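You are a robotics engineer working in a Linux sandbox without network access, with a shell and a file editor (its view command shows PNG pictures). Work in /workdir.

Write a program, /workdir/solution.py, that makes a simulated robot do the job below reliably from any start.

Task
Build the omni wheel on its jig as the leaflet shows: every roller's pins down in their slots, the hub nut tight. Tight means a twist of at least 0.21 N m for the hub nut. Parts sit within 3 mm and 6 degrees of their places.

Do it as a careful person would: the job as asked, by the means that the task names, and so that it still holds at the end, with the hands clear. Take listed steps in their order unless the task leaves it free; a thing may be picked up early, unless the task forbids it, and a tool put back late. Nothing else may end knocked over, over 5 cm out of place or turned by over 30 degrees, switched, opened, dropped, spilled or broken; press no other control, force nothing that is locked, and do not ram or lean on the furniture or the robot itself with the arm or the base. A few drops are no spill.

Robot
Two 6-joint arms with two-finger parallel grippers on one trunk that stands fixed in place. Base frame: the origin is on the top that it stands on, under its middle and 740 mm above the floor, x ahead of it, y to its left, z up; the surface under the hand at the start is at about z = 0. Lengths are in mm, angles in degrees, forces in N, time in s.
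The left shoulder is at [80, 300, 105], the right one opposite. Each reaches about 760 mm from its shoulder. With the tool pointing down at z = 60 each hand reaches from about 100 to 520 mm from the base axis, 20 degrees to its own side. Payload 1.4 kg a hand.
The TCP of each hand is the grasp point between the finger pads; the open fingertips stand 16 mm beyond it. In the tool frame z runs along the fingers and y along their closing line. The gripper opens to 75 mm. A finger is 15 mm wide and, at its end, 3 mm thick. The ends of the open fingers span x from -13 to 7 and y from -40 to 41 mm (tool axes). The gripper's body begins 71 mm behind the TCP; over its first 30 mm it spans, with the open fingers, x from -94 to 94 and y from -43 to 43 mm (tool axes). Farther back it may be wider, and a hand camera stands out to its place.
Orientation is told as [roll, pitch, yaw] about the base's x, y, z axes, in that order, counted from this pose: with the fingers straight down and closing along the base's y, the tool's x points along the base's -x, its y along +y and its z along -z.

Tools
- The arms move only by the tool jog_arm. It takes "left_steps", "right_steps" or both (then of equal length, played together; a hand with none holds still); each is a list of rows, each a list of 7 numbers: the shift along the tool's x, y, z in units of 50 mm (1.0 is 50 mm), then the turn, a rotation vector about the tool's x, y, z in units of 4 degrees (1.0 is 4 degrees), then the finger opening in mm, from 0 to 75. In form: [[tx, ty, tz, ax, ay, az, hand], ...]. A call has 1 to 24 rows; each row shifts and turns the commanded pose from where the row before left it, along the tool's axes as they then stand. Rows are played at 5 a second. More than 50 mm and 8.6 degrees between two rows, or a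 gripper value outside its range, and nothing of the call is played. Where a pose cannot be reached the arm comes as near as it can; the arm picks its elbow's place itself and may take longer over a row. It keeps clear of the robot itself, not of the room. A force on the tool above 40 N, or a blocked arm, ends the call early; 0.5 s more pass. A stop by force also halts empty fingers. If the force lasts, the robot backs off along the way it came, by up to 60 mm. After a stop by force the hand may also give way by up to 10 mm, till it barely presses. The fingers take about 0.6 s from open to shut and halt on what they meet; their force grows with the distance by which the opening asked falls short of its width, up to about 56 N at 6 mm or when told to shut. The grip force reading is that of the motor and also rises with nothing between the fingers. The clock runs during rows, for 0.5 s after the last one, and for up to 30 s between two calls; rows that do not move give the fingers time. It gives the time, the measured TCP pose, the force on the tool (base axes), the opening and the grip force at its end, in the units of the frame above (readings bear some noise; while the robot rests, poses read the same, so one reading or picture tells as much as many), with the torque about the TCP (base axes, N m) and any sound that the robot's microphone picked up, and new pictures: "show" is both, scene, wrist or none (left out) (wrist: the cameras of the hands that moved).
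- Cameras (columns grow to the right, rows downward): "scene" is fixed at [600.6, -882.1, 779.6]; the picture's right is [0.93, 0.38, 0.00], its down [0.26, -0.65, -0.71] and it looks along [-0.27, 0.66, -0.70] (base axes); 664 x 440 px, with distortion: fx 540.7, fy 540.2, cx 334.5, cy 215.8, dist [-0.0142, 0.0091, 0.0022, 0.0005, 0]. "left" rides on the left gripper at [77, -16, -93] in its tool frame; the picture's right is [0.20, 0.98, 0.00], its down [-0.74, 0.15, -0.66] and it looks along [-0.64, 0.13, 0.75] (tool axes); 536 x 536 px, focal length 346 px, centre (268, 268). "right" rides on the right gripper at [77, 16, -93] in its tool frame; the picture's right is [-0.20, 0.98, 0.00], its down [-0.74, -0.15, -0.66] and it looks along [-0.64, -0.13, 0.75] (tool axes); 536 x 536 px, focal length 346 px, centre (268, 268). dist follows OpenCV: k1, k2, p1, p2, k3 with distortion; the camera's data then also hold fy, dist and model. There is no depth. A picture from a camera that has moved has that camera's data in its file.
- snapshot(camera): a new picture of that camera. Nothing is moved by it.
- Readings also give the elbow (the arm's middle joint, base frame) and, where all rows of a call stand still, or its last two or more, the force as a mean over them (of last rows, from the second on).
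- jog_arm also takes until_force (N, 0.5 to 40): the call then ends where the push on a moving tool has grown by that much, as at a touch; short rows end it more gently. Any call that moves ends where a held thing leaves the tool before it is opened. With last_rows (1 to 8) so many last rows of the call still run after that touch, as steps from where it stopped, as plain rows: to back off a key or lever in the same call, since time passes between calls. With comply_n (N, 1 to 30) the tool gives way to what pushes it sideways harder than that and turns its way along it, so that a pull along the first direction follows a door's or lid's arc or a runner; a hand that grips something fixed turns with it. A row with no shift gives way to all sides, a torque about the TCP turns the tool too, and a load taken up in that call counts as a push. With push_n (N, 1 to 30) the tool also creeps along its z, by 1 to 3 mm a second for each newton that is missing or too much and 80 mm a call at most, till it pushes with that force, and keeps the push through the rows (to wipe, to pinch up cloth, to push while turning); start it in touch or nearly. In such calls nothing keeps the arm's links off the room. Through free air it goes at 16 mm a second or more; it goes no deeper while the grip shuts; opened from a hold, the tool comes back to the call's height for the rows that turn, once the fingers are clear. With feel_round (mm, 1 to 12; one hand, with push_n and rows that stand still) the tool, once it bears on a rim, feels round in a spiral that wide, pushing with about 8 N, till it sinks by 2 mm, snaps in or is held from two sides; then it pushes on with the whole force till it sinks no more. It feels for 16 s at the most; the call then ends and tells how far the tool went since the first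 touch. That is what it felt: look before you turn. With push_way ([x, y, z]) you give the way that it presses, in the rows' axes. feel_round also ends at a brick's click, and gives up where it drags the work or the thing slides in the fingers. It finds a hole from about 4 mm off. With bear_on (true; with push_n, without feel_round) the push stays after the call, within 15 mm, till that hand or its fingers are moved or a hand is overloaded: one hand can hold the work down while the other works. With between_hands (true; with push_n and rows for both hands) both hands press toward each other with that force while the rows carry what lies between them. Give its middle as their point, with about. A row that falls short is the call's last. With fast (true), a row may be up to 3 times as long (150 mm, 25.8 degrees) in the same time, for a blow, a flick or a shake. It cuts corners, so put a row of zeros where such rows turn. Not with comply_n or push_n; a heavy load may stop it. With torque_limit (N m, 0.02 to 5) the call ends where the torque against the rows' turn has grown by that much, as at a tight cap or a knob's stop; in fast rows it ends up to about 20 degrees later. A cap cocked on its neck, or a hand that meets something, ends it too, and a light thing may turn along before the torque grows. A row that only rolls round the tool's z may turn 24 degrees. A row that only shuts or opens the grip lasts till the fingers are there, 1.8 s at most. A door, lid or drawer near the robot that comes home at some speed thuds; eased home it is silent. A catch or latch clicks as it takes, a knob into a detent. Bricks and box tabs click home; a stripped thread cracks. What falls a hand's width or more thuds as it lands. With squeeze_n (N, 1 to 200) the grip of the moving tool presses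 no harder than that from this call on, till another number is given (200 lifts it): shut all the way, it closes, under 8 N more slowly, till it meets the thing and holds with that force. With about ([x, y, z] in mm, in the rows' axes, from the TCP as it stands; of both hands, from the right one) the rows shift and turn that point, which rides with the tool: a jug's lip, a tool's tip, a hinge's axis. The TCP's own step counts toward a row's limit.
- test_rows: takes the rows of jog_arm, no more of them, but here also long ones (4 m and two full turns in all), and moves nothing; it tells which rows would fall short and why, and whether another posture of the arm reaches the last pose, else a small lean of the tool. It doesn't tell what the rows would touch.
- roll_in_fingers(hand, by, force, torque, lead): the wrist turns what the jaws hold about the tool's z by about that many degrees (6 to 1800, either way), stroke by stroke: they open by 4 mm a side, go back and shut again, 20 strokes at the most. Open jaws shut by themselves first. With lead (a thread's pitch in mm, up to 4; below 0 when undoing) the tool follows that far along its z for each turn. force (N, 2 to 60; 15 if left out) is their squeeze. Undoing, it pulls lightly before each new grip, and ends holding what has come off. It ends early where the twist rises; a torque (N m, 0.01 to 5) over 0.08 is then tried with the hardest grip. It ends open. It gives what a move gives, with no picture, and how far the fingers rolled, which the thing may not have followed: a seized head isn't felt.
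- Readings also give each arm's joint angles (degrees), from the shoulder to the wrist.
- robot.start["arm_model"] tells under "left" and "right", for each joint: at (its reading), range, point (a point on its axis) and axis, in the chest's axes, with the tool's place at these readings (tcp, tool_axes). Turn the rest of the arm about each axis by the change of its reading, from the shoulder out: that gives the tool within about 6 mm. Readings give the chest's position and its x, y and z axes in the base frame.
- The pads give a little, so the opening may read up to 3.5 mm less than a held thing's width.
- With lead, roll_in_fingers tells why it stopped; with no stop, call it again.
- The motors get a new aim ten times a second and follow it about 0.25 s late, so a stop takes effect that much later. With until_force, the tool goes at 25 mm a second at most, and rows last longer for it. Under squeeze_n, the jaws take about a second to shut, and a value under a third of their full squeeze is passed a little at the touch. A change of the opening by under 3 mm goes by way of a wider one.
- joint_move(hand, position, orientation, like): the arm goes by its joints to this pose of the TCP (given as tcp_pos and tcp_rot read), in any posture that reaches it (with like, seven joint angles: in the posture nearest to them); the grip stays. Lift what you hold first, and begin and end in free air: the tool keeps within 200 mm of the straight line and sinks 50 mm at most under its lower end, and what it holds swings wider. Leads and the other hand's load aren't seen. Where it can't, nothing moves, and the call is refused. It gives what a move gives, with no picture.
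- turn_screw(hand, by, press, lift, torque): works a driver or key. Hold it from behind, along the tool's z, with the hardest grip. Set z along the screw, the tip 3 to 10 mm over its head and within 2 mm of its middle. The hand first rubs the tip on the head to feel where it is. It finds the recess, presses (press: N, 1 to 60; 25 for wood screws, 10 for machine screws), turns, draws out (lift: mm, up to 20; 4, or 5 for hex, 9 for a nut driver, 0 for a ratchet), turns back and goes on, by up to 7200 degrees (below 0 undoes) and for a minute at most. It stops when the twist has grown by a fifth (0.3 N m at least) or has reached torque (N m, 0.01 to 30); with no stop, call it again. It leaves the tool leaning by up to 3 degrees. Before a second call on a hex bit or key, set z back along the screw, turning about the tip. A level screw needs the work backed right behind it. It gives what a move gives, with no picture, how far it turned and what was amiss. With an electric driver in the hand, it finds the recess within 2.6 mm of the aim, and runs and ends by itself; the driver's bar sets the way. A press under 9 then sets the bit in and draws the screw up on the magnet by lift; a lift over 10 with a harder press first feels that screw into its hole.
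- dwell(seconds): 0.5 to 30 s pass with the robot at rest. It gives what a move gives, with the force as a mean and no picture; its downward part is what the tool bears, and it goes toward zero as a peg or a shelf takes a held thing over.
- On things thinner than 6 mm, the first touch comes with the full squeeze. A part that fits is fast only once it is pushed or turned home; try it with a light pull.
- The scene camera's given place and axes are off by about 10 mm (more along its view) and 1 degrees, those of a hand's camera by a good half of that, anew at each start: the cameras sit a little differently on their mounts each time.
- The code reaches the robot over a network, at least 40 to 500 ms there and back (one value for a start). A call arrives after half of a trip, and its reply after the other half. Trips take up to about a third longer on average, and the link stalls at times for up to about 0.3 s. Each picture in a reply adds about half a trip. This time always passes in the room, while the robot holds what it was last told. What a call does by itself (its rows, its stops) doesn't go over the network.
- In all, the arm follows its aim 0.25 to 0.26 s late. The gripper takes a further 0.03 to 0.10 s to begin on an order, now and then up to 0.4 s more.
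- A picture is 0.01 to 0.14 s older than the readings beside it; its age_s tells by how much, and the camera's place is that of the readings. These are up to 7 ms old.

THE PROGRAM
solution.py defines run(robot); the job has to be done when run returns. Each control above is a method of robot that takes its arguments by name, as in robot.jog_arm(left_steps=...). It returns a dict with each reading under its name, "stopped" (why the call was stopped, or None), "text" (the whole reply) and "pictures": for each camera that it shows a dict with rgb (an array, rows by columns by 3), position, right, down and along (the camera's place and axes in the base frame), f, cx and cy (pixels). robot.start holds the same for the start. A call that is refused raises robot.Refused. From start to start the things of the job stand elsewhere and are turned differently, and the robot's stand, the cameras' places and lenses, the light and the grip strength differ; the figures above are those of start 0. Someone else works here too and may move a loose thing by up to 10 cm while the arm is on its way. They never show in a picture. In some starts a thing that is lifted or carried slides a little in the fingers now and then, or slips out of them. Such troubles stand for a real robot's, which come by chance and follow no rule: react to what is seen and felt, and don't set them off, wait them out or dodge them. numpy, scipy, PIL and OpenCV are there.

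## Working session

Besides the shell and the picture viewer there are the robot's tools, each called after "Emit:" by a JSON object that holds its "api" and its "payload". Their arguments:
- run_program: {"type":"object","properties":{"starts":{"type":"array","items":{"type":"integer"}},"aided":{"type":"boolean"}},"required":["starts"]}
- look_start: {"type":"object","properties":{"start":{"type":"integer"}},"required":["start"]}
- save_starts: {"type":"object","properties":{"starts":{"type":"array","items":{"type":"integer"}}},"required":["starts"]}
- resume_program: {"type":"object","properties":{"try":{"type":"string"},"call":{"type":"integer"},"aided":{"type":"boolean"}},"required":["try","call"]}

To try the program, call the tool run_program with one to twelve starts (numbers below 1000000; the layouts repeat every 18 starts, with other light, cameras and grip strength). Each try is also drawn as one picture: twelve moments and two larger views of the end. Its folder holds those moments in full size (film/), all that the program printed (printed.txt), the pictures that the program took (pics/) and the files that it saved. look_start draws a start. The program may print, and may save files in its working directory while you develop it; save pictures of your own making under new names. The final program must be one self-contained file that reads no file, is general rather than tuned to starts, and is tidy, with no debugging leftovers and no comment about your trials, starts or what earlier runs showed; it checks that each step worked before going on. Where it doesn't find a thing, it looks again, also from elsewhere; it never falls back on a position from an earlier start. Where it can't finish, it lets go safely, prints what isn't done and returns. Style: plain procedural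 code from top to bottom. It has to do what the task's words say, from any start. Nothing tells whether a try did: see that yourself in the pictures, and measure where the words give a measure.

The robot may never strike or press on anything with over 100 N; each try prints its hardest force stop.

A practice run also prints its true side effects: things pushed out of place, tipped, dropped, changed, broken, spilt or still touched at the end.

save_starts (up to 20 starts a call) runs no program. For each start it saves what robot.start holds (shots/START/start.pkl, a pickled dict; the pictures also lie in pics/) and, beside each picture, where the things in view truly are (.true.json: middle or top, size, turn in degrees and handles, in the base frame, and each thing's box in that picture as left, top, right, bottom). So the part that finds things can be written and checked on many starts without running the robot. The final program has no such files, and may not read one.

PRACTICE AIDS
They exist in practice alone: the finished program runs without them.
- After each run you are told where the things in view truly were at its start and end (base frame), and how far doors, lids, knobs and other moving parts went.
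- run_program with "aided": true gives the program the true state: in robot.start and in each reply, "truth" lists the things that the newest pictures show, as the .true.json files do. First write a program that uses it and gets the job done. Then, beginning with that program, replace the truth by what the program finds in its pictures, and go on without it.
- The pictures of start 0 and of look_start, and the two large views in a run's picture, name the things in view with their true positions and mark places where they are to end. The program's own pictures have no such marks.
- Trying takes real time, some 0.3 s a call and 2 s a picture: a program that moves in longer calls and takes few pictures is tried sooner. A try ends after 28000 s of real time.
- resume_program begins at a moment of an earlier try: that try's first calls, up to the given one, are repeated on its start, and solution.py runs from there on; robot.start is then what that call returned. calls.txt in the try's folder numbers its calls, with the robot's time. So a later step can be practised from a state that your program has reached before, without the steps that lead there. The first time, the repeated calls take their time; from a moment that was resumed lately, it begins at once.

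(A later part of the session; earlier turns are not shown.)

```bash
cd /workdir; cat src/c_see.py
```

```text
# ---------------------------------------------------------------- pictures

def colour_gain(picture):
    """Gains that give the bench top its usual blue in this camera's pictures."""
    rgb = picture['rgb'].astype(np.float32)
    blue = (rgb[..., 2] - rgb[..., 0]) / (rgb.sum(2) + 30)
    return np.float32([78, 100, 125]) / np.median(rgb[blue > 0.6 * np.percentile(blue, 92)], 0)


def camera_pose(picture):
    pose = shift(*picture['position'])
    pose[:3, :3] = Rotation.from_matrix(np.c_[picture['right'], picture['down'], picture['along']]).as_matrix()
    return pose


def make_view(picture, gain, pose, hand=None):
    """A picture with its camera and with maps of the colours that matter, each from 0 to 1."""
    rgb = cv2.GaussianBlur(picture['rgb'].astype(np.float32) * gain, (0, 0), 0.6)
    red, green, blue = cv2.split(rgb)
    total = red + green + blue + 15
    bench = np.clip(((blue - red) / total - 0.04) / 0.06, 0, 1)
    orange = np.clip(((red - green) / total - 0.12) / 0.1, 0, 1) * (red - green > 1.25 * (green - blue))
    brass = np.clip(((green - blue) / total - 0.08) / 0.08, 0, 1) * (red - green < 1.25 * (green - blue)) * (red > green)
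    shade = total / np.median(total[bench > 0.9]) if (bench > 0.9).mean() > 0.05 else total / 330
    return {'pose': pose, 'hand': hand, 'size': np.array(red.shape[::-1]),
            'focal': np.array([picture['f'], picture.get('fy', picture['f'])]),
            'middle': np.array([picture['cx'], picture['cy']]) - 0.5, 'dist': picture.get('dist', np.zeros(5)),
            'tones': 255 * (rgb / 255) ** 0.7, 'warmth': red - blue, 'bench': bench, 'orange': orange, 'brass': brass,
            'dark': np.clip((0.75 - shade) / 0.2, 0, 1) * (1 - brass),
            'light': np.clip((shade - 0.8) / 0.3, 0, 1) * (1 - bench) * (1 - orange),
            'hidden': np.zeros(red.shape, np.uint8)}


def project(view, points):
    """Pixels of points in the base frame; far outside for those that the camera does not face."""
    local = (points - view['pose'][:3, 3]) @ view['pose'][:3, :3]
    x, y = np.moveaxis(local[..., :2] / np.maximum(local[..., 2:], 1), -1, 0)
    k1, k2, p1, p2, k3 = view['dist']
    r2 = np.minimum(x * x + y * y, 1.5)
    radial = 1 + r2 * (k1 + r2 * (k2 + r2 * k3))
    bent = np.stack([x * radial + 2 * p1 * x * y + p2 * (r2 + 2 * x * x),
                     y * radial + 2 * p2 * x * y + p1 * (r2 + 2 * y * y)], -1)
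    return np.where(local[..., 2:] > 5, np.clip(bent * view['focal'] + view['middle'], -3000, 3000), -3000)


def ray_to(view, pixel, z):
    """The point at this height that a pixel shows."""
    (fx, fy), (cx, cy) = view['focal'], view['middle']
    flat = cv2.undistortPoints(np.array([[pixel]], float), np.array([[fx, 0, cx], [0, fy, cy], [0, 0, 1]]),
                               np.array(view['dist'], float))[0, 0]
    ray, eye = view['pose'][:3, :3] @ [*flat, 1], view['pose'][:3, 3]
    return eye + ray * (z - eye[2]) / min(ray[2], -1e-3)


def sample(image, pixels, outside=0.0):
    pixels = np.atleast_3d(pixels) if pixels.ndim == 3 else pixels[None]
    return cv2.remap(image, np.float32(pixels), None, cv2.INTER_LINEAR, borderValue=outside)


def in_sight(view, points, border=4):
    """Which points lie in the picture and not behind the robot."""
    pixels = project(view, points)
    inside = ((pixels > border) & (pixels < view['size'] - 1 - border)).all(-1)
    if len(points):
        in_front = carry(inverse(view['tool']), points)[:, 0] > 8.5 if view['hand'] else False
        inside &= in_front | (sample(view['hidden'], pixels)[0] == 0)
    return inside


def behind(eye, points, solids):
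    """Which points are inside one of these solids, or hidden from the eye by one."""
    reach = np.linalg.norm(eye - points, axis=1, keepdims=True)
    rays = points[:, None] + unit(eye - points)[:, None] * np.minimum(np.arange(0, 500, 12.0), reach - 30)[..., None]
    return distances(rays, np.zeros(rays.shape[1]), solids)[:, 1:].min(1) < 4


def scene_view(picture):
    """The view of the fixed camera with the robot masked."""
    view = make_view(picture, WORLD['gain'], WORLD['scene_fix'] @ camera_pose(picture))
    balls = [(shift(13, 0, 98) @ turn(1, -18.9) @ [0, 0, z, 1], 22) for z in range(0, 500, 20)]
    balls += [((8, 0, 25), 50), ((10, 0, 70), 35), ((-115, 0, 630), 75)]
    for hand in HANDS:
        balls += list(zip(*arm_spheres(hand, posture_now(hand)))) + [((*BASE[hand], z), 50) for z in (30, 90, 150)]
        balls += [(point, 8) for point in carry(tool_now(hand), finger_points(ARM[hand]['opening']))]
    for centre, radius in balls:
        centre = np.array(centre[:3], float)
        size = max(radius + 4, 14) * view['focal'][0] / max((centre - view['pose'][:3, 3]) @ view['pose'][:3, 2], 100)
        cv2.circle(view['hidden'], tuple(np.int32(project(view, centre[None])[0]).tolist()), int(size + 1), 1, -1)
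    return view


# ---------------------------------------------------------------- fitting outlines

def edge_offsets(image, pixels, normals, span):
    """How far along each normal the nearest strong edge lies, and where there is one.

    In a picture of one channel only edges count at which it falls along the normal.
    """
    steps = np.arange(-span - 1, span + 1.01, 0.5)
    tangents = normals[:, ::-1] * [-1, 1]
    profile = sum(cv2.remap(image, np.float32((pixels + k * tangents)[:, None] + normals[:, None] * steps[:, None]),
                            None, cv2.INTER_CUBIC, borderMode=cv2.BORDER_REPLICATE) for k in (-1, 0, 1)) / 3
    change = profile[:, :-2] - profile[:, 2:]
    slope = np.linalg.norm(change, axis=2) if image.ndim == 3 else np.maximum(change, 0)
    peak = (slope[:, 1:-1] >= slope[:, 2:]) & (slope[:, 1:-1] > slope[:, :-2])
    best = np.argmax(peak * np.sqrt(slope[:, 1:-1]) * np.exp(-(steps[2:-2] / span) ** 2), 1)
    rows = np.arange(len(pixels))
    a, b, c = (slope[rows, best + k] for k in range(3))
    return steps[2:-2][best] + 0.25 * (a - c) / np.minimum(a - 2 * b + c, -1e-6), peak[rows, best] & (b > 5)


def drawn(view, pose, outline):
    """The outline's points that can be seen: in its own frame, as pixels, and their normals in the picture."""
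    points, tangents = outline(pose)
    seen = in_sight(view, carry(pose, points))
    points, tangents = points[seen], tangents[seen]
    pixels = project(view, carry(pose, points))
    onward = project(view, carry(pose, points + 0.2 * tangents)) - pixels
    return points, pixels, unit(onward[:, ::-1] * [1, -1])


def fit(view, image, outline, guess, sigma, spans, start=None):
    """Moves a pose till its outline lies on the picture's edges.

    sigma tells how far it may stray from the guess (mm, degrees). Returns the pose and the
    share of the outline that found its edge.
    """
    pose, share = guess if start is None else start, 0.0
    for span in spans:
        points, pixels, normals = drawn(view, pose, outline)
        if len(points) < 12:
            return pose, 0.0
        offsets, found = edge_offsets(image, pixels, normals, span)
        targets, scale = pixels + normals * offsets[:, None], max(0.35, span / 5)
        for _ in range(4):
            trials = np.array([pose] + [pose @ from_step(0.05 * e) for e in np.eye(6)])
            misses = ((project(view, carry(trials, points)) - targets) * normals).sum(-1)
            miss, jacobian = misses[0], (misses[1:] - misses[0]) / 0.05
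            weight = found / (scale ** 2 + miss ** 2) * min(1, 60 / len(points))
            pull = to_step(inverse(guess) @ pose) / np.square(sigma)
            pose = pose @ from_step(-np.linalg.solve((jacobian * weight) @ jacobian.T + np.diag(1 / np.square(sigma)),
                                                     (jacobian * weight) @ miss + pull))
        share = np.mean(found & (np.abs(miss) < 0.9))
    return pose, share


def slide(view, outline, pose, reach, yaws=(0,)):
    """Shifts a pose across the picture, by up to so many pixels, to where most edges run its way."""
    dx, dy = (cv2.Sobel(view['tones'], -1, *order) / 8 for order in ((1, 0), (0, 1)))
    maps = np.array([cv2.GaussianBlur(np.minimum(np.linalg.norm(dx * np.cos(a) + dy * np.sin(a), axis=2), 10), (0, 0), 1.5)
                     for a in np.arange(6, dtype=np.float32) * np.pi / 6])
    maps = np.pad(maps - maps.mean(0), ((0, 0), (reach, reach), (reach, reach)))
    eye, best = view['pose'][:3, 3], (-np.inf, pose)
    for yaw, farther in zip(*grid(yaws, (-0.03, 0, 0.03) if reach > 12 else (0,))):
        trial = shift(*farther * (pose[:3, 3] - eye)) @ pose @ turn(2, yaw)
        points, pixels, normals = drawn(view, trial, outline)
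        if len(points) < 12:
            continue
        kinds = np.round(np.arctan2(normals[:, 1], normals[:, 0]) / np.pi * 6).astype(int) % 6
        marks = list(zip(kinds, np.round(pixels).astype(int)))[::len(points) // 250 + 1]
        score = sum(maps[k, y:y + 2 * reach + 1, x:x + 2 * reach + 1] for k, (x, y) in marks) / len(marks)
        if score.max() > best[0]:
            offset = np.array(np.unravel_index(score.argmax(), score.shape))[::-1] - reach
            depth = (carry(trial, points).mean(0) - eye) @ view['pose'][:3, 2]
            best = score.max(), shift(*view['pose'][:3, :2] @ (offset * depth / view['focal'])) @ trial
    return best[1]


def shape_edges(kind):
    """Points and tangents along the fixed edges of a shape, and a bitmap of each of its prisms."""
    if kind not in WORLD['edges']:
        lines, bitmaps = [], []
        for corners, z0, z1, shown in SHAPES[kind]:
            after = np.roll(corners, -1, 0)
            sharp = np.maximum(np.hypot(*corners.T), np.hypot(*after.T)) > (20 if 'u' in shown or len(corners) > 48 else 0)
            for letters, z in (('b', z0), ('th', z1)):
                if set(letters) & set(shown):
                    lines += list(zip(at_height(corners[sharp], z), at_height(after[sharp], z)))
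            if 'u' in shown:
                bend = (unit(after - corners) * unit(corners - np.roll(corners, 1, 0))).sum(1) < 0.8
                lines += list(zip(at_height(corners[bend & sharp], z0), at_height(corners[bend & sharp], z1)))
            bitmap = cv2.fillPoly(np.zeros((640, 640), np.uint8), [np.int32(corners * 5 + 320.5)], 1)
            bitmaps.append((cv2.erode(bitmap, np.ones((3, 3), np.uint8)), z0, z1))
        points = [np.linspace(a, b, int(np.linalg.norm(b - a) / 1.8) + 3)[1:-1] for a, b in lines]
        tangents = [np.tile(unit(b - a), (len(p), 1)) for (a, b), p in zip(lines, points)]
        WORLD['edges'][kind] = np.vstack(points), np.vstack(tangents), bitmaps
    return WORLD['edges'][kind]


def unhidden(kind, points, eye):
    """Which points the eye sees past the shape; all in the shape's frame."""
    seen, rays = np.ones(len(points), bool), eye - points
    for bitmap, z0, z1 in shape_edges(kind)[2]:
        if z1 > z0:
            part = (np.linspace(z0 + 0.15, z1 - 0.15, int(min(z1 - z0, 12)) + 3)[:, None] - points[:, 2]) / rays[:, 2]
            cell = np.clip((points[:, :2] + part[..., None] * rays[:, :2]) * 5 + 320.5, 0, 639).astype(int)
            seen &= ~((part > 0.001) & (bitmap[cell[..., 1], cell[..., 0]] > 0)).any(0)
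    return seen


def shape_outline(view, kind, screens=()):
    """Gives for a pose the edges of a plate or the nut that neither it, rollers nor the screens hide."""
    covered = cv2.dilate(view['orange'], np.ones((7, 7), np.uint8))

    def outline(pose):
        eye = (inverse(pose) @ view['pose'])[:3, 3]
        points, tangents, _ = shape_edges(kind)
        for corners, z0, z1, shown in SHAPES[kind]:
            if 's' in shown:
                radius = corners[0, 0]
                angle, side, z = np.arctan2(eye[1], eye[0]), *grid((-1, 1), np.arange(z0 + 1.5, z1 - 1, 1.5))
                angle = angle + side * np.arccos(min(radius / np.hypot(*eye[:2]), 1))
                points = np.vstack([points, np.c_[radius * np.cos(angle), radius * np.sin(angle), z]])
                tangents = np.vstack([tangents, np.tile([0, 0, 1], (len(z), 1))])
        seen = unhidden(kind, points, eye)
        if kind != 'nut':
            seen &= sample(covered, project(view, carry(pose, points)))[0] < 0.5
        for other, place in screens:
            seen &= unhidden(other, carry(inverse(place) @ pose, points), (inverse(place) @ view['pose'])[:3, 3])
        return points[seen], tangents[seen]
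    return outline


def roller_outline(view, bare=False):
    """Gives for a pose the outline of a roller's barrel; of a bare one also the underside of its near end."""
    def outline(pose):
        eye = (inverse(pose) @ view['pose'])[:3, 3]
        x = np.linspace(1.5 - BARREL_HALF, BARREL_HALF - 1.5, 22)
        slope = -2 * (BARREL - BARREL_END) * x / BARREL_HALF ** 2
        radius, facing = BARREL + slope * x / 2, np.arctan2(eye[2], eye[1])
        width = np.arccos(np.clip((radius + slope * (eye[0] - x)) / np.hypot(*eye[1:]), -1, 1))
        curves = [np.c_[x, radius * np.cos(facing + s * width), radius * np.sin(facing + s * width)] for s in (-1, 1)]
        for end, side in [(-1, 0), (1, 0)] + [(np.sign(eye[0]), np.pi)] * bool(bare and abs(eye[0]) > 2 * BARREL_HALF):
            arc = facing + side + np.linspace(-1.1, 1.1, 14)
            curves.append(np.c_[np.full(14, end * BARREL_HALF), BARREL_END * np.cos(arc), BARREL_END * np.sin(arc)])
        points, tangents = np.vstack(curves), np.vstack([np.gradient(c, axis=0) for c in curves])
        outward = np.sign((np.cross(tangents, eye - points) * points).sum(1))
        return points, -unit(tangents) * outward[:, None]
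    return outline


# ---------------------------------------------------------------- the hand cameras

FINGER_EDGES = np.array([[[7.1, 2.7, 16], [7.2, 7.5, -11.7]], [[7.2, 7.5, -11.7], [7.4, 26.3, -57.3]],
                         [[-5.6, -0.3, 13.9], [-51.2, 2.3, -37.4]]])


def find_eye(view, tool, opening):
    """Where the hand's camera really sits in the tool's frame, from the fingers in its picture."""
    ends = np.vstack([(FINGER_EDGES + [0, opening / 2, 0]) * [1, side, 1] for side in (-1, 1)])
    eye = inverse(tool) @ view['pose']
    points = carry(inverse(eye), np.vstack([np.linspace(a, b, 26)[3:-3] for a, b in ends]))
    tangents = np.repeat(unit(ends[:, 1] - ends[:, 0]), 20, 0) @ eye[:3, :3]
    dx, dy = (cv2.Sobel(view['tones'], -1, *order) / 8 for order in ((1, 0), (0, 1)))
    strength = cv2.GaussianBlur(np.minimum(np.sqrt((dx ** 2 + dy ** 2).sum(2)), 14), (0, 0), 2)
    steps = np.arange(-15, 15.1, 1.25)
    trials = view['pose'] @ shift(*grid(steps, steps, steps))
    score = sample(strength, project(view, carry(trials, points))).mean(1)
    fits = [fit(view, view['tones'], lambda _: (points, tangents), view['pose'], [6, 6, 6, 0.4, 0.4, 0.4],
                (6, 4, 2, 2), trials[k]) for k in np.argsort(-score)[:16:4]]
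    pose, share = max(fits, key=lambda f: f[1])
    return eye @ inverse(pose) @ view['pose'], share


def hand_view(picture, hand):
    """The view of a hand's camera, placed by the arm's posture, with its gripper masked."""
    arm, tool = ARM[hand], tool_now(hand)
    view = make_view(picture, arm['gain'], tool @ arm['eye'], hand)
    view['tool'] = tool
    tip = [[7.3, -0.5, 17], [7.3, 3, 17], [-6, -0.5, 15], [-6, 3, 15]]
    knee = [[7.3, -0.5, -12], [7.3, 7.8, -12], [-29, -0.5, -12], [-29, 7.8, -12]]
    root = [[7.3, -0.5, -62], [7.3, 29, -62], [-72, 2, -62], [-72, 29, -62]]
    hulls = [(np.array(part) + [0, arm['opening'] / 2, 0]) * [1, side, 1] for part in (tip + knee, knee + root) for side in (-1, 1)]
    hulls.append(np.stack(grid((-96, 12), (-60, 60), (-63, -90)), 1))
    for hull in hulls:
        cv2.fillConvexPoly(view['hidden'], cv2.convexHull(np.int32(project(view, carry(tool, hull)))), 1)
    view['hidden'] = cv2.dilate(view['hidden'], np.ones((5, 5), np.uint8))
    return view


# ---------------------------------------------------------------- searching the bench

def match(view, centre, reach, step, marks, yaws):
    """Best places for a pattern of marks (map, height, points, weight) near a centre: (score, pose)."""
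    pad = int(max(np.hypot(*mark[2].T).max() for mark in marks) / step) + 2
    count = int(reach / step)
    x, y = np.meshgrid(*(c + np.arange(-count - pad, count + pad + 1) * step for c in centre[:2]))
    score = np.zeros((len(yaws), 2 * count + 1, 2 * count + 1), np.float32)
    for name, z, points, weight in marks:
        signed = (2 * view[name] - 1) * (view['hidden'] == 0)
        top = sample(np.float32(signed), project(view, np.dstack([x, y, np.full(x.shape, z)])))
        for k, yaw in enumerate(yaws):
            cells = np.round(points @ turn(2, yaw)[:2, :2].T / step).astype(int) + pad
            kernel = np.zeros((2 * pad + 1, 2 * pad + 1), np.float32)
            np.add.at(kernel, (cells[:, 1], cells[:, 0]), weight / len(points))
            score[k] += cv2.matchTemplate(top, kernel, cv2.TM_CCORR)
    best, found = score.max(0) / sum(abs(mark[3]) for mark in marks), []
    for _ in range(5):
        row, column = np.unravel_index(best.argmax(), best.shape)
        place = shift(x[row + pad, column + pad], y[row + pad, column + pad], 0)
        found.append((best.max(), place @ turn(2, yaws[score[:, row, column].argmax()])))
        cv2.circle(best, (int(column), int(row)), int(50 / step), -1, -1)
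    return found


def star_points():
    """Points on a plate's spokes, and points between them."""
    points = np.stack(grid(np.arange(-66, 67, 2), np.arange(-66, 67, 2)), 1)
    depth = np.array([cv2.pointPolygonTest(np.float32(star(False)), (x, y), True) for x, y in points])
    return points[depth > 1], points[(depth < -4) & (np.hypot(*points.T) < 62)]


def plate_marks(kind):
    spokes, between = star_points()
    if kind == 'hub':
        return [('dark', 52, spokes, 1), ('dark', 50, between, -0.7), ('bench', 8, ring(45, 40), -0.7),
                ('bench', 0, ring(88, 40), 0.3)]
    if kind == 'cover':
        return [('dark', 6, spokes, 1), ('bench', 4, between, 1)]
    return [('light', 20, spokes, 1), ('light', 8, spokes @ turn(2, 36)[:2, :2], 0.5), ('bench', 10, ring(76, 40), 1)]


def find_on_top(view, kind, centre, z, reach):
    """Likely poses of the hub or a plate that lies at this height, over other parts."""
    colour, top = ('light', z + 20) if kind == 'middle' else ('dark', z + (52 if kind == 'hub' else 6))
    spokes, between = star_points()
    found = match(view, centre, reach, 2.0, [(colour, top, spokes, 1), (colour, top, between, -0.6)], np.arange(0, 72, 4))
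    return [shift(0, 0, z) @ pose for score, pose in found[:2] if score > 0.25]


def on_bench(view, poses, z):
    """Which of these places are in reach and in plain sight, in front of the wall and the leaflet."""
    points = at_height(np.array([pose[:2, 3] for pose in poses]), z)
    near = np.min([np.linalg.norm(points[:, :2] - BASE[hand], axis=1) for hand in HANDS], 0) < 860
    return near & in_sight(view, points) & ~behind(view['pose'][:3, 3], points, room_solids())


def find_plates(view, kind, centre, reach):
    """Likely places of the hub or a plate, the best first."""
    step = 2.0 if view['hand'] else 3.0
    found = match(view, centre, reach, step, plate_marks(kind), np.arange(0, 72, 6))
    free = on_bench(view, [pose for _, pose in found], 50 if kind == 'hub' else 12)
    return [(score, pose) for (score, pose), ok in zip(found, free) if ok and score > (0.35 if view['hand'] else 0.55)]


def patches(view, kind, z):
    """Places at this height of the patches that have the colour and about the size of a roller or the nut."""
    colour, area, most = (view['orange'], 700, 6) if kind == 'roller' else (view['brass'], 800, 2)
    mask = np.uint8(colour * view.get('unexplained', 1) > 0.5)
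    mask = cv2.morphologyEx(mask, cv2.MORPH_CLOSE, np.ones((3, 3) if view['hand'] else (1, 1), np.uint8))
    _, _, stats, centres = cv2.connectedComponentsWithStats(mask, connectivity=4)
    found = []
    for pixels, centre in zip(stats[1:, cv2.CC_STAT_AREA], centres[1:]):
        point = ray_to(view, centre, z)
        depth = (point - view['pose'][:3, 3]) @ view['pose'][:3, 2]
        if pixels > 10 and 0.22 < pixels * (depth / view['focal'][0]) ** 2 / area < most:
            found.append(shift(*point))
    return found


def find_blobs(view, kind):
    """Places on the bench where a roller or the nut may lie."""
    z = IN_HOLDER if kind == 'roller' else 10
    found = [place for place in patches(view, kind, z)
             if sample(view['bench'], project(view, at_height(ring(55, 24) + place[:2, 3], 0)), 0.5).mean() > 0.15]
    return [place for place, ok in zip(found, on_bench(view, found, z)) if ok] if found else []


def find_leaflet(view):
    """Score and pose of the leaflet: the middle of its front edge, y pointing to the wall."""
    blur = (2 * int(view['focal'][0] / 110) + 1,) * 2
    view['print'] = np.clip(cv2.blur(view['orange'], blur) * 5, 0, 1)
    view['ink'] = np.clip(cv2.blur(1 - np.maximum(view['light'], view['bench']), blur) * 2, 0, 1)
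    view['paper'] = cv2.dilate(view['light'], np.ones((3, 3), np.uint8))
    row, gutters = np.linspace(-195, 195, 27), [-198, -100, 0, 198]
    marks = [('bench', -25, row, 2), ('paper', 8, row, 1), ('paper', 115, row, 1), ('paper', 250, row[13:], 0.5),
             ('paper', 60, gutters, 0.7), ('paper', 175, gutters, 0.7), ('ink', 165, [-148, -50], 0.7),
             ('ink', 58, [-148, 48, 146], 1), ('print', 58, [48, 125, 170], 1.5), ('print', 170, [-50, 146], 1),
             ('print', 170, [-148, 48], -0.5), ('paper', 150, [-232, 232], -0.7), ('paper', 295, row, -0.5)]
    marks = [(name, max(z, 0), np.c_[x, np.full(len(x), 0.51 * z if z > 0 else z)], weight) for name, z, x, weight in marks]
    _, rough = match(view, (350, 0), 650, 9.0, marks, np.arange(0, 360, 4))[0]
    return match(view, rough[:2, 3], 40, 3.0, marks, heading(rough) + np.arange(-8, 9))[0]
```

```bash
cd /workdir; cat src/d_move.py src/z_dbg.py; cat w/rl.py w/show.py w/st1.py
```

```text
# ---------------------------------------------------------------- moving

FRICTION = np.array([0.3, 0.75, 0.55, 0.35, 0.3, 0.3])    # how far each joint trails its aim
SHAKE = (1, -0.85, 0.7, -0.55, 0.4, -0.25, 0.1, 0)
TREMOR = np.array([0, 0, 0, 0.7, 0.7, 0.8])               # a shake of the wrist that frees it from its friction
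WRIST, SHOULDER_AND_WRIST = [3, 4, 5], [1, 3, 4, 5]


def read_pose(reply, hand):
    pose = shift(*reply[hand + '_tcp_pos'])
    pose[:3, :3] = Rotation.from_euler('xyz', reply[hand + '_tcp_rot'], degrees=True).as_matrix()
    return pose @ DOWN


def note(reply):
    """Takes over the readings of a reply."""
    for hand in HANDS:
        angles = np.delete(reply[hand + '_joint angles'], 2) - [0, 0, 0, 0, 90, 0]
        angles *= [-1, 1, 1, 1, -1, -1] if hand == 'left' else 1
        ARM[hand]['motors'] = angles + 0.3 * np.clip(posture_for(hand, read_pose(reply, hand)) - angles, -0.2, 0.2)
        ARM[hand]['opening'] = reply[hand + '_opening']
        ARM[hand]['force'], ARM[hand]['torque'] = np.array(reply[hand + '_wrist_force']), np.array(reply[hand + '_torque'])
    WORLD['time'] = reply['time']  #DBG
    for k in reply:  #DBG
        if any(w in k for w in ('sound', 'heard', 'micro')): log('SOUND', k, reply[k])  #DBG


def take_aim(reply, hand):
    """After a stop the robot's aim is the pose that it measured."""
    ARM[hand]['aim'] = posture_for(hand, read_pose(reply, hand))


def play(robot, hand, aims, opening=None, **options):
    """Plays motor aims, each in one row or as many as it needs. Tells whether all were played."""
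    arm = ARM[hand]
    if opening is not None:
        arm['grip'] = float(opening)
    path = [arm['aim']]
    for aim in np.clip(aims, LIMITS[hand][0] + 0.3, LIMITS[hand][1] - 0.3):
        probe = tool_at(hand, np.linspace(path[-1], aim, 7))
        steps = 6 * np.array([to_step(inverse(a) @ b) for a, b in zip(probe, probe[1:])])
        count = max(np.linalg.norm(steps[:, :3], axis=1).max() / 44, np.linalg.norm(steps[:, 3:], axis=1).max() / 7.8,
                    np.abs(aim - path[-1]).max() / 9)
        path += list(np.linspace(path[-1], aim, int(count) + 2)[1:])
    poses = tool_at(hand, np.array(path))
    rows = [(to_step(inverse(a) @ b) / [50, 50, 50, 4, 4, 4]).tolist() + [arm['grip']] for a, b in zip(poses, poses[1:])]
    for first in range(0, len(rows), 24):
        reply = robot.jog_arm(**{hand + '_steps': rows[first:first + 24]}, **options)
        note(reply)
        if reply['stopped'] or any('out of reach' in key for key in reply):
            log('STOP', reply['stopped'], [k for k in reply if 'reach' in k], ARM[hand]['opening'], ARM[hand]['force'])  #DBG
            take_aim(reply, hand)
            return False
    arm['aim'] = path[-1]
    return True


def glide(robot, hand, corners, opening=None, shake=None, touch=False, **options):
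    """Goes through these postures, each joint aimed as far ahead as its friction holds it back.

    Unless the move may end in touch, what it is off by corrects the aim, which wanders over many calls.
    """
    arm = ARM[hand]
    here, aims = arm['motors'], []
    if not corners:
        return False
    for goal in motors_for(hand, np.array(corners)):
        lead = FRICTION * np.clip((goal - here) / 0.06, -1, 1)
        aims += [here + 0.8 * lead] * (not aims) + [goal + lead]
        here = goal
    if shake is None:
        aims += [aims[-1], aims[-1], here]
    else:
        aims += [np.where(shake > 0, here + shake * k, aims[-1] if i < 2 else here) for i, k in enumerate(SHAKE)]
    before = arm['motors']  #DBG
    done = play(robot, hand, aims, opening, **options)
    if done and not touch:
        arm['aim'] = arm['aim'] + 0.2 * np.clip(arm['motors'] - here, -0.8, 0.8)
    MOVES.append((hand, before, motors_for(hand, corners[-2]) if len(corners) > 1 else before, here, arm['motors'], shake, touch))  #DBG
    return done or (not touch and effort(arm['motors'] - here) < 2.5)


def along(hand, poses):
    """Postures for these poses of the tool, as far as the arm gets."""
    postures = posture_for(hand, poses)
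    return list(postures[np.logical_and.accumulate(slack(hand, postures) > 0.5)])


def straight(hand, goal, step=12):
    """Postures along the straight line from the tool's pose to the goal."""
    start = tool_now(hand)
    way = to_step(inverse(start) @ goal)
    count = int(max(np.linalg.norm(way[:3]), 3 * np.linalg.norm(way[3:])) / step) + 1
    return along(hand, np.array([start @ from_step(way * (k + 1) / count) for k in range(count)]))


def move(robot, hand, goal, opening=None, **options):
    """Goes straight to a pose. Tells whether it got there."""
    postures = straight(hand, goal)
    return glide(robot, hand, postures, opening, **options) and np.allclose(tool_at(hand, postures[-1]), goal, atol=0.1)


def solve(hand, target, point, joints, tilt_weight=0.05):
    """The posture, differing in these joints only, that brings a frame on the tool to the target."""
    posture, weights = posture_now(hand), np.array([1, 1, 1, tilt_weight, tilt_weight, 0.6])
    start = posture.copy()
    for _ in range(3):
        trials = np.vstack([posture, posture + 0.05 * np.eye(6)[joints]])
        misses = np.array([to_step(pose) for pose in inverse(target) @ tool_at(hand, trials) @ point]) * weights
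        if joints == WRIST:
            misses[:, 2] *= 0.05
        jacobian = (misses[1:] - misses[0]) / 0.05
        posture[joints] -= np.linalg.solve(jacobian @ jacobian.T + 0.01 * np.eye(len(joints)),
                                           jacobian @ misses[0] + 0.01 * (posture - start)[joints])
    return posture


def set_grip(robot, hand, opening, rows=2, **options):
    return play(robot, hand, [ARM[hand]['aim']] * rows, opening, **options)


def travel(robot, hand, goal, opening=None, onward=None):
    """Goes to a posture by a free path. Tells whether it got there.

    The other arm makes room for that, and for the pose to which the tool will go on.
    """
    other, width = OTHER[hand], max(opening or 0, ARM[hand]['opening'])
    stays = np.array([goal] if onward is None else [goal, posture_for(hand, onward)])
    room = min(gap[:, 1:].min() for gap in gaps(hand, stays, width, arm_solids(other, posture_now(other)), loaded=True))
    way = find_way(hand, goal, width) if room > 35 else None
    for elsewhere in (False, True):
        if way is None:
            passed = [*np.linspace(posture_now(hand), goal, 4), *stays[1:]]
            park(robot, other, [part for posture in passed for part in arm_solids(hand, posture)], elsewhere)
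            way = find_way(hand, goal, width)
    log('travel', hand, goal.round(), 'no way' if way is None else len(way))  #DBG
    ARM[hand]['parked'] = False
    return way is not None and glide(robot, hand, way, opening)


def park(robot, hand, clear_of=(), elsewhere=False):
    """Folds an arm away, clear of these solids, where it hides least of the work from the fixed camera."""
    arm = ARM[hand]
    if arm['parked'] and not clear_of and not elsewhere:
        return
    now, work = posture_now(hand), WORLD['leaflet'] @ shift(0, -200, 0)
    swing, roll, high = grid(np.arange(-70, 141, 10) * np.sign(BASE[hand][1]), (-80, 0, 80), (0, 1))
    postures = np.c_[swing, [-18, 110, 78, 0] + np.outer(high, [-10, -20, -10, 0]), roll]
    centres, radii = arm_spheres(hand, postures)
    spots = carry(work, at_height(np.stack(grid(np.arange(-400, 401, 80), np.arange(-240, 161, 80)), 1), 10))
    rays = unit(spots - WORLD['camera'])
    misses = np.linalg.norm(np.cross((centres - WORLD['camera'])[:, :, None], rays), axis=-1)
    hides = (misses < radii[:, None] + 25).any(1).sum(1)
    room, planned = (np.hstack(gaps(hand, postures, 75, solids, loaded=True)).min(1) for solids in (obstacles(hand), clear_of))
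    walled = np.hstack(gaps(hand, postures, 75, room_solids())).min(1) < 0
    passed = (swing - now[0]) * (swing[:, None] - swing) > 0
    crowding = np.maximum(420 - apart(tool_at(hand, postures), work), 0) / 12
    cost = hides + crowding + 3 * high + np.abs(postures - now).sum(1) / 60 + 2 * np.maximum(45 - np.minimum(room, planned), 0)
    cost += 2 * (passed & walled).sum(1) + 100 * elsewhere * (np.abs(swing - now[0]) < 35)
    for k in [k for k in np.argsort(cost) if room[k] > 12][:8]:
        way = find_way(hand, postures[k], arm['opening'])
        log('park', hand, postures[k], way is not None)  #DBG
        if way is not None and glide(robot, hand, way):
            break
    arm['parked'] = True


import pickle as _pk, time as _tm, os as _os, copy as _cp  #DBG
MOVES = []; _LOG = []; _SK = {}; _ST = {'calls': 0, 'n': 0}  #DBG
np.set_printoptions(suppress=True, linewidth=200, precision=int(_os.environ.get("PR",1)), floatmode='fixed')  #DBG
def log(*a):  #DBG
    line = f"{WORLD.get('time', 0):6.1f} c{_ST['calls']} p{_ST['n']} " + ' '.join(f'{x:.2f}' if isinstance(x, (float, np.floating)) else str(x) for x in a)  #DBG
    with open('log.txt', 'a') as f: f.write(line + '\n')  #DBG
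def sketch(view, pose, outline, tag):  #DBG
    if 'n' not in view: view['n'] = _ST['n']  #DBG
    _SK.setdefault(view['n'], []).append((tag, drawn(view, pose, outline)[1].astype('f2'), pose))  #DBG
class _Watch:  #DBG
    def __init__(s, r): s.r = r; s.start = r.start; s.Refused = r.Refused  #DBG
    def __getattr__(s, name):  #DBG
        def call(**kw):  #DBG
            _ST['calls'] += 1; out = getattr(s.r, name)(**kw)  #DBG
            if name == 'snapshot':  #DBG
                _ST['truth'] = out.get('truth')  #DBG
                _ST['n'] += 1; pic = out['pictures'][kw['camera']]  #DBG
                cv2.imwrite(f"v{_ST['n']:03d}.png", pic['rgb'][..., ::-1])  #DBG
                _LOG.append((_ST['n'], kw['camera'], {k: v for k, v in pic.items() if k != 'rgb'}, _cp.deepcopy(ARM), _cp.deepcopy({k: v for k, v in WORLD.items() if k not in ('edges', 'scene')})))  #DBG
            return out  #DBG
        return call  #DBG
def true(name): return [(t['centre'], t['yaw']) for t in (_ST.get('truth') or []) if t['name'] == name] if isinstance(_ST.get('truth'), list) else str(_ST.get('truth'))[:300]  #DBG
def watch(robot): return _Watch(robot)  #DBG
def checkpoint(robot, tag):  #DBG
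    _ST['tag'] = tag; log('CHECKPOINT', tag, f'cpu {_tm.process_time():.0f}'); _pk.dump((ARM, dict(WORLD, edges={}), _ST), open(f"cp{_ST['calls']}.pkl", 'wb')); dump()  #DBG
def resumed(robot):  #DBG
    if not RESUME: return False  #DBG
    a, w, s = _pk.loads(RESUME); ARM.update(a); WORLD.update(w); _ST.update(s); WORLD['edges'] = {}; [x.setdefault('lead', LEAD) for x in a.values()]; return True  #DBG
def dump(): _pk.dump((MOVES, _LOG, _SK), open('dbg.pkl', 'wb'))  #DBG
def _skip(f, done):  #DBG
    return lambda *a: None if done(*a) else f(*a)  #DBG
_run = run  #DBG
def run(robot):  #DBG
    global set_up, find_wheel, add_layer, add_part  #DBG
    robot = watch(robot)  #DBG
    if resumed(robot):  #DBG
        set_up = find_wheel = lambda r: None  #DBG
        add_layer = _skip(add_layer, lambda r, l, k: WORLD['stage'] in (k, 'cover'))  #DBG
        if _ST.get('tag') == 'tighten': add_part = lambda r, k: True  #DBG
    try:  #DBG
        _run(robot); checkpoint(robot, 'end')  #DBG
    finally: dump()  #DBG
from dev import *
import os;os.chdir('/tmp')
globals().update(g:=load())
def run_data(run):
    d='/workdir/runs/'+run.replace(':','_start');M,L,S=pickle.load(open(d+'/dbg.pkl','rb'));return d,{l[0]:l for l in L},S
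def view_of(d,L,n):
    _,cam,pic,A,W=L[n];e=WORLD.get('edges',{});import copy
    ARM.clear();ARM.update(copy.deepcopy(A));[(a.setdefault('shift',np.zeros(3)),a.setdefault('shunned',[])) for a in ARM.values()];WORLD.clear();WORLD.update(copy.deepcopy(W));WORLD['edges']=e
    pic=dict(pic,rgb=cv2.imread(f'{d}/v{n:03d}.png')[...,::-1].copy());g['_ST']['n']=n
    return scene_view(pic) if cam=='scene' else hand_view(pic,cam)
def nearest_slot(wheel,load,layer=0):
    c=[seat(layer,k)@turn(2,a) for k in range(5) for a in (0,180)]
    return min(c,key=lambda s:np.abs(to_step(inverse(wheel@s)@load)[[0,1,5]]).sum())
import sys,pickle,cv2,numpy as np,glob
from dev import mont
run='/workdir/runs/'+sys.argv[1].replace(':','_start');M,L,S=pickle.load(open(run+'/dbg.pkl','rb'))
idx=eval(sys.argv[2]);cols=int(sys.argv[3]) if len(sys.argv)>3 else 3
x0,y0,w,h,s=eval(sys.argv[4]) if len(sys.argv)>4 else (0,0,536,440,1)
ims=[]
for n in idx:
    im=cv2.imread(f'{run}/v{n:03d}.png');im=np.uint8(255*(im/255.)**.65)
    if im.shape[0]!=536: im=cv2.resize(im,(int(w*s),int(w*s*440/664)),interpolation=cv2.INTER_AREA)
    else: im=cv2.resize(im[y0:y0+h,x0:x0+w],None,fx=s,fy=s,interpolation=cv2.INTER_CUBIC if s>=1 else cv2.INTER_AREA)
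    if len(sys.argv)<6:
      for tag,px,P in S.get(n,[]):
        for u in px.astype('f'): cv2.circle(im,tuple(np.int32((u-[x0,y0]+.5)*s).tolist()),0 if s<1.6 else 1,(0,255,0),-1)
    cv2.putText(im,f'{n} '+'|'.join(t[0] for t in S.get(n,[]))[:60],(3,14),0,.45,(0,255,255),1);ims.append(im)
mont(ims,cols)
import sys,re,glob,numpy as np
np.set_printoptions(suppress=True,precision=1,linewidth=200)
num=lambda s:np.array([float(x) for x in re.findall(r'-?\d+\.\d+|inf',s)])
for f in sorted(glob.glob(f'/workdir/runs/{sys.argv[1]}_start*/log.txt'),key=lambda f:int(re.findall(r'start(\d+)',f)[0])):
    o=[];plan=None;ev=[];n=0;kind=''
    for l in open(f):
        w=l.split()
        if len(w)<4 or not w[1].startswith('c'): continue
        if w[3]=='PLAN': plan=num(l[l.index('['):]);kind=w[4]
        if w[3]=='take' and ' at ' in l and plan is not None:
            d=np.linalg.norm(num(l.split(' at ')[1])[:2]-plan[:2]);plan=None
            if d>8: ev.append(f'{w[2]}moved{d:.0f}')
        if w[3]=='held':
            h=num(l[l.index('['):]);last=None
            if abs(h[2])>3 or abs(h[0])>2.5 or abs(h[4])>6: ev.append(f'{w[2]}held{h[[0,2,4]]}')
            if n: o.append(n)
            n=0
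        if w[3]=='miss':
            n+=1;h=num(l.split('held')[1])[:3]
            if last is not None and np.abs(h-last).max()>2: ev.append(f'{w[2]}slid{h-last}')
            last=h
        for k in ('PUT ASIDE','not held','not where','RELAY','no way','pulled','TROUBLE','blocked','force on','left the','out of reach','NOPLAN','crack'):
            if k in l: ev.append(f'{w[2]}:{k}')
        if 'STRAYS' in l and 'array' in l: ev.append(f'{w[2]}:STRAY')
    print(re.findall(r'start(\d+)',f)[0],'looks',o+[n],*ev)
```

```bash
cd /workdir/w; ls -d ../runs/01[5-8]*; for r in ../runs/01[5-8]_start26; do echo == $r; cat $r/printed.txt | tail -3; grep -E "nut|STOP|TROUBLE|turned|twist|PUT" $r/log.txt | cut -c1-200 | head -24; done
```

```text
../runs/015_start1
../runs/015_start11
../runs/015_start12
../runs/015_start14
../runs/015_start15
../runs/015_start16
../runs/015_start2
../runs/015_start3
../runs/015_start5
../runs/015_start6
../runs/015_start7
../runs/015_start9
../runs/016_start21
../runs/016_start22
../runs/016_start23
../runs/016_start25
../runs/016_start26
../runs/016_start28
../runs/016_start29
../runs/016_start30
../runs/016_start31
../runs/016_start33
../runs/016_start35
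../runs/016_start36
../runs/017_start26
../runs/018_start26
== ../runs/016_start26
Not finished: the rollers do not go down into their slots. Still to mount: 2 rollers and the cover plate; the nut is not tight.
 432.1 c275 p125 PUT ASIDE True
 729.2 c440 p191 STOP None ['left hand out of reach, approached as far as the arm can'] 30.40 [ 0.0  2.0 -0.6]
 732.3 c442 p191 STOP None ['left hand out of reach, approached as far as the arm can'] 30.40 [-0.4  1.7  0.2]
 735.6 c444 p191 STOP None ['left hand out of reach, approached as far as the arm can'] 30.40 [-0.4  0.8 -0.1]
 738.8 c446 p191 STOP None ['left hand out of reach, approached as far as the arm can'] 30.40 [0.1 2.2 0.0]
 742.0 c448 p191 STOP None ['left hand out of reach, approached as far as the arm can'] 30.40 [-0.1  2.7 -0.9]
 743.7 c449 p191 STOP None ['right hand out of reach, approached as far as the arm can'] 28.70 [ 0.3  1.4 -0.1]
 745.4 c450 p191 STOP None ['right hand out of reach, approached as far as the arm can'] 28.70 [0.1 0.3 0.1]
 751.0 c452 p191 STOP None ['left hand out of reach, approached as far as the arm can'] 30.40 [-0.6  0.8  0.1]
 754.0 c454 p191 STOP None ['left hand out of reach, approached as far as the arm can'] 30.40 [ 0.4 -1.5 -0.6]
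 757.3 c456 p191 STOP None ['left hand out of reach, approached as far as the arm can'] 30.40 [-1.0  2.3 -1.0]
 760.5 c458 p191 STOP None ['left hand out of reach, approached as far as the arm can'] 30.40 [ 0.1  0.9 -0.2]
 762.2 c459 p191 STOP None ['right hand out of reach, approached as far as the arm can'] 28.70 [ 0.9 -0.4  0.2]
 765.4 c460 p191 STOP None ['right hand out of reach, approached as far as the arm can'] 28.70 [-0.4 -0.1 -1.1]
 766.8 c461 p191 STOP None ['right hand out of reach, approached as far as the arm can'] 28.70 [-0.6 -0.2 -0.1]
 771.1 c462 p191 STOP None ['right hand out of reach, approached as far as the arm can'] 28.70 [-0.5 -0.4  0.6]
 778.5 c464 p191 STOP None ['right hand out of reach, approached as far as the arm can'] 28.70 [-1.0 -1.4  0.6]
 782.2 c465 p191 STOP None ['right hand out of reach, approached as far as the arm can'] 28.70 [-0.6 -0.1  0.5]
 783.0 c466 p191 STOP None ['left hand out of reach, approached as far as the arm can'] 30.40 [-0.8  1.7 -0.6]
 786.1 c467 p191 STOP None ['right hand out of reach, approached as far as the arm can'] 28.70 [-0.2  0.4  0.3]
 788.6 c468 p191 STOP None ['right hand out of reach, approached as far as the arm can'] 28.70 [-0.7 -0.7  1.7]
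 792.4 c469 p191 STOP None ['right hand out of reach, approached as far as the arm can'] 28.70 [ 0.2 -1.2  1.2]
 797.6 c470 p191 STOP None ['right hand out of reach, approached as far as the arm can'] 28.70 [-0.1 -1.2  0.4]
 801.6 c471 p191 STOP None ['right hand out of reach, approached as far as the arm can'] 28.70 [-1.0 -1.1  1.2]
== ../runs/017_start26
  step 0.8 [-30.0  33.3  41.0  78.0  -2.0 103.3] [ 0.3 -1.4  2.9 -1.9  0.1 -0.3]
  step 0.8 [-31.0  39.2  33.0  79.5  -2.0 103.7] [ 0.1 -1.4  2.2 -1.5  0.0 -0.6]
  step 0.8 [-32.0  45.0  25.0  81.0  -2.0 104.0] [ 0.3 -2.8  5.3 -4.1  0.1 -0.4]
   7.0 c0 p0 STOP stopped in row 8 (left hand): the arm was blocked; the commanded pose is now the measured one [] 75.00 [ 0.3  0.5 -0.5]
== ../runs/018_start26
   6.6 c0 p0 STOP stopped in row 8 (left hand): the arm was blocked; the commanded pose is now the measured one [] 75.00 [-0.1  1.2 -0.6]
```

```bash
cd /workdir/w; grep -B3 "left the tool" ../runs/0*/log.txt | grep -E "left the tool| held " | cut -c1-150; du -sh ../runs; df -h /workdir | tail -1; cat dev.py build.py ed.py
```

```text
../runs/014_start0/log.txt:1033.8 c585 p219 STOP stopped in row 3 (right hand): the held thing left the tool; the commanded pose is now the measured o
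../runs/014_start0/log.txt:1099.3 c639 p243 STOP stopped in row 6 (right hand): the held thing left the tool; the commanded pose is now the measured o
../runs/014_start0/log.txt:1167.1 c695 p267 STOP stopped in row 3 (right hand): the held thing left the tool; the commanded pose is now the measured o
../runs/016_start21/log.txt:1140.3 c567 p204 STOP stopped in row 24 (left hand): the held thing left the tool; the commanded pose is now the measured 
../runs/016_start25/log.txt- 327.0 c188 p79 held 23.90 [-0.7 -0.3 -1.2 -0.4 -0.0  0.0]
../runs/016_start25/log.txt: 330.7 c189 p79 STOP stopped in row 13 (left hand): the held thing left the tool; the commanded pose is now the measured o
../runs/016_start28/log.txt- 636.9 c408 p165 held 28.20 [ 0.7  0.1 -1.9 -0.5 -1.9  0.0]
../runs/016_start28/log.txt: 639.9 c409 p165 STOP stopped in row 9 (left hand): the held thing left the tool; the commanded pose is now the measured o
../runs/016_start30/log.txt- 322.8 c167 p66 held 24.80 [-0.2 -0.0 -1.2 -1.1 -0.5 -0.1]
../runs/016_start30/log.txt: 325.9 c168 p66 STOP stopped in row 9 (right hand): the held thing left the tool; the commanded pose is now the measured o
../runs/016_start30/log.txt:1417.9 c654 p229 STOP stopped in row 15 (right hand): the held thing left the tool; the commanded pose is now the measured
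../runs/019_start39/log.txt:1039.9 c498 p177 STOP stopped in row 21 (left hand): the held thing left the tool; the commanded pose is now the measured 
../runs/019_start40/log.txt:1104.1 c546 p211 STOP stopped in row 24 (left hand): the held thing left the tool; the commanded pose is now the measured 
../runs/019_start41/log.txt- 458.1 c240 p94 held 24.80 [ 2.4 -0.7 -0.2 -0.3 -1.9 -0.9]
../runs/019_start41/log.txt: 461.2 c241 p94 STOP stopped in row 10 (right hand): the held thing left the tool; the commanded pose is now the measured 
../runs/019_start44/log.txt:1044.6 c582 p227 STOP stopped in row 24 (right hand): the held thing left the tool; the commanded pose is now the measured
../runs/019_start51/log.txt: 952.9 c554 p206 STOP stopped in row 19 (left hand): the held thing left the tool; the commanded pose is now the measured 
../runs/019_start54/log.txt: 311.4 c189 p77 STOP stopped in row 4 (right hand): the held thing left the tool; the commanded pose is now the measured o
../runs/019_start54/log.txt- 625.3 c382 p158 held 35.10 [ 0.5 -0.4  2.5 -0.9 -0.4  0.6]
../runs/019_start54/log.txt: 629.2 c383 p158 STOP stopped in row 16 (right hand): the held thing left the tool; the commanded pose is now the measured
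../runs/020_start60/log.txt: 578.1 c350 p140 STOP stopped in row 6 (right hand): the held thing left the tool; the commanded pose is now the measured 
../runs/020_start67/log.txt: 296.4 c163 p67 STOP stopped in row 6 (right hand): the held thing left the tool; the commanded pose is now the measured o
../runs/020_start71/log.txt- 330.5 c175 p72 held 23.90 [ 0.4 -0.3 -0.0 -0.4 -0.8 -0.1]
../runs/020_start71/log.txt: 333.8 c176 p72 STOP stopped in row 10 (left hand): the held thing left the tool; the commanded pose is now the measured o
../runs/022_start74/log.txt- 701.8 c397 p160 held 29.10 [ 0.3 -0.1 -1.3 -0.6 -0.2 -0.0]
../runs/022_start74/log.txt: 707.7 c398 p160 STOP stopped in row 24 (right hand): the held thing left the tool; the commanded pose is now the measured
../runs/022_start77/log.txt- 388.2 c228 p95 held 23.90 [ 0.7  0.0  0.9 -0.1 -1.4  0.1]
../runs/022_start77/log.txt: 390.9 c229 p95 STOP stopped in row 9 (right hand): the held thing left the tool; the commanded pose is now the measured o
../runs/022_start86/log.txt- 501.1 c319 p130 held 34.80 [-0.1  0.2  2.5 -1.0 -0.6  0.0]
../runs/022_start86/log.txt: 503.8 c320 p130 STOP stopped in row 10 (right hand): the held thing left the tool; the commanded pose is now the measured
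../runs/022_start86/log.txt: 573.9 c369 p150 STOP stopped in row 6 (right hand): the held thing left the tool; the commanded pose is now the measured 
6.8G	../runs
/dev/vda        252G  8.3G   73G  11% /
import glob,pickle,json,numpy as np,cv2,sys,time
np.set_printoptions(suppress=True,linewidth=170,precision=2)
def load(upto='z'):
    g={'__name__':'sol'}
    for f in sorted(glob.glob('/workdir/src/*.py')):
        if f.split('/')[-1][0]<=upto: exec(compile(open(f).read(),f,'exec'),g)
    g.pop('__name__');g['RESUME']=None;return g
def start(s): return pickle.load(open(f'/workdir/shots/{s}/start.pkl','rb'))
def truth(s):
    out={}
    for k in (s%18,s%18+18):
      for f in glob.glob(f'/workdir/shots/{k}/pics/*.true.json'):
        for t in json.load(open(f))['things']: out[(t['name'],round(t['centre'][0]/4),round(t['centre'][1]/4))]=t
    return list(out.values())
def mont(ims,cols,path='/workdir/w/a.png'):
    h=max(i.shape[0] for i in ims);w=max(i.shape[1] for i in ims);M=np.zeros(((len(ims)+cols-1)//cols*h,cols*w,3),np.uint8)
    for k,i in enumerate(ims): M[k//cols*h:k//cols*h+i.shape[0],k%cols*w:k%cols*w+i.shape[1]]=i
    cv2.imwrite(path,M)
import glob,sys,re,pickle
final=len(sys.argv)>1 and sys.argv[1]=='final'
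src=''.join(open(f).read() for f in sorted(glob.glob('/workdir/src/*.py')))
if final:
    src=''.join(l for l in src.splitlines(True) if not l.rstrip().endswith('#DBG')).rstrip()+'\n'
else:
    res=None
    if len(sys.argv)>1:
        a,w,s=pickle.load(open(sys.argv[1],'rb'));w['edges']={};res=pickle.dumps((a,w,s))
    src+=f'RESUME = {res!r}\n'
open('/workdir/solution.py','w').write(src);compile(src,'solution.py','exec');print(len(src.splitlines()),'lines')
def sub(f,*pairs):
    p='/workdir/src/'+f;s=open(p).read()
    for a,b in zip(pairs[::2],pairs[1::2]):
        assert s.count(a)==1,(f,s.count(a),a)
        s=s.replace(a,b)
    open(p,'w').write(s)
def func(f,name,text):
    import re
    p='/workdir/src/'+f;s=open(p).read();a=s.index('def '+name+'(');m=re.search(r'\n\n\n(?=\S)',s[a:]);b=a+m.end() if m else len(s)
    open(p,'w').write(s[:a]+(text.strip('\n')+('\n\n\n' if m else '\n') if text else '')+s[b:])
```

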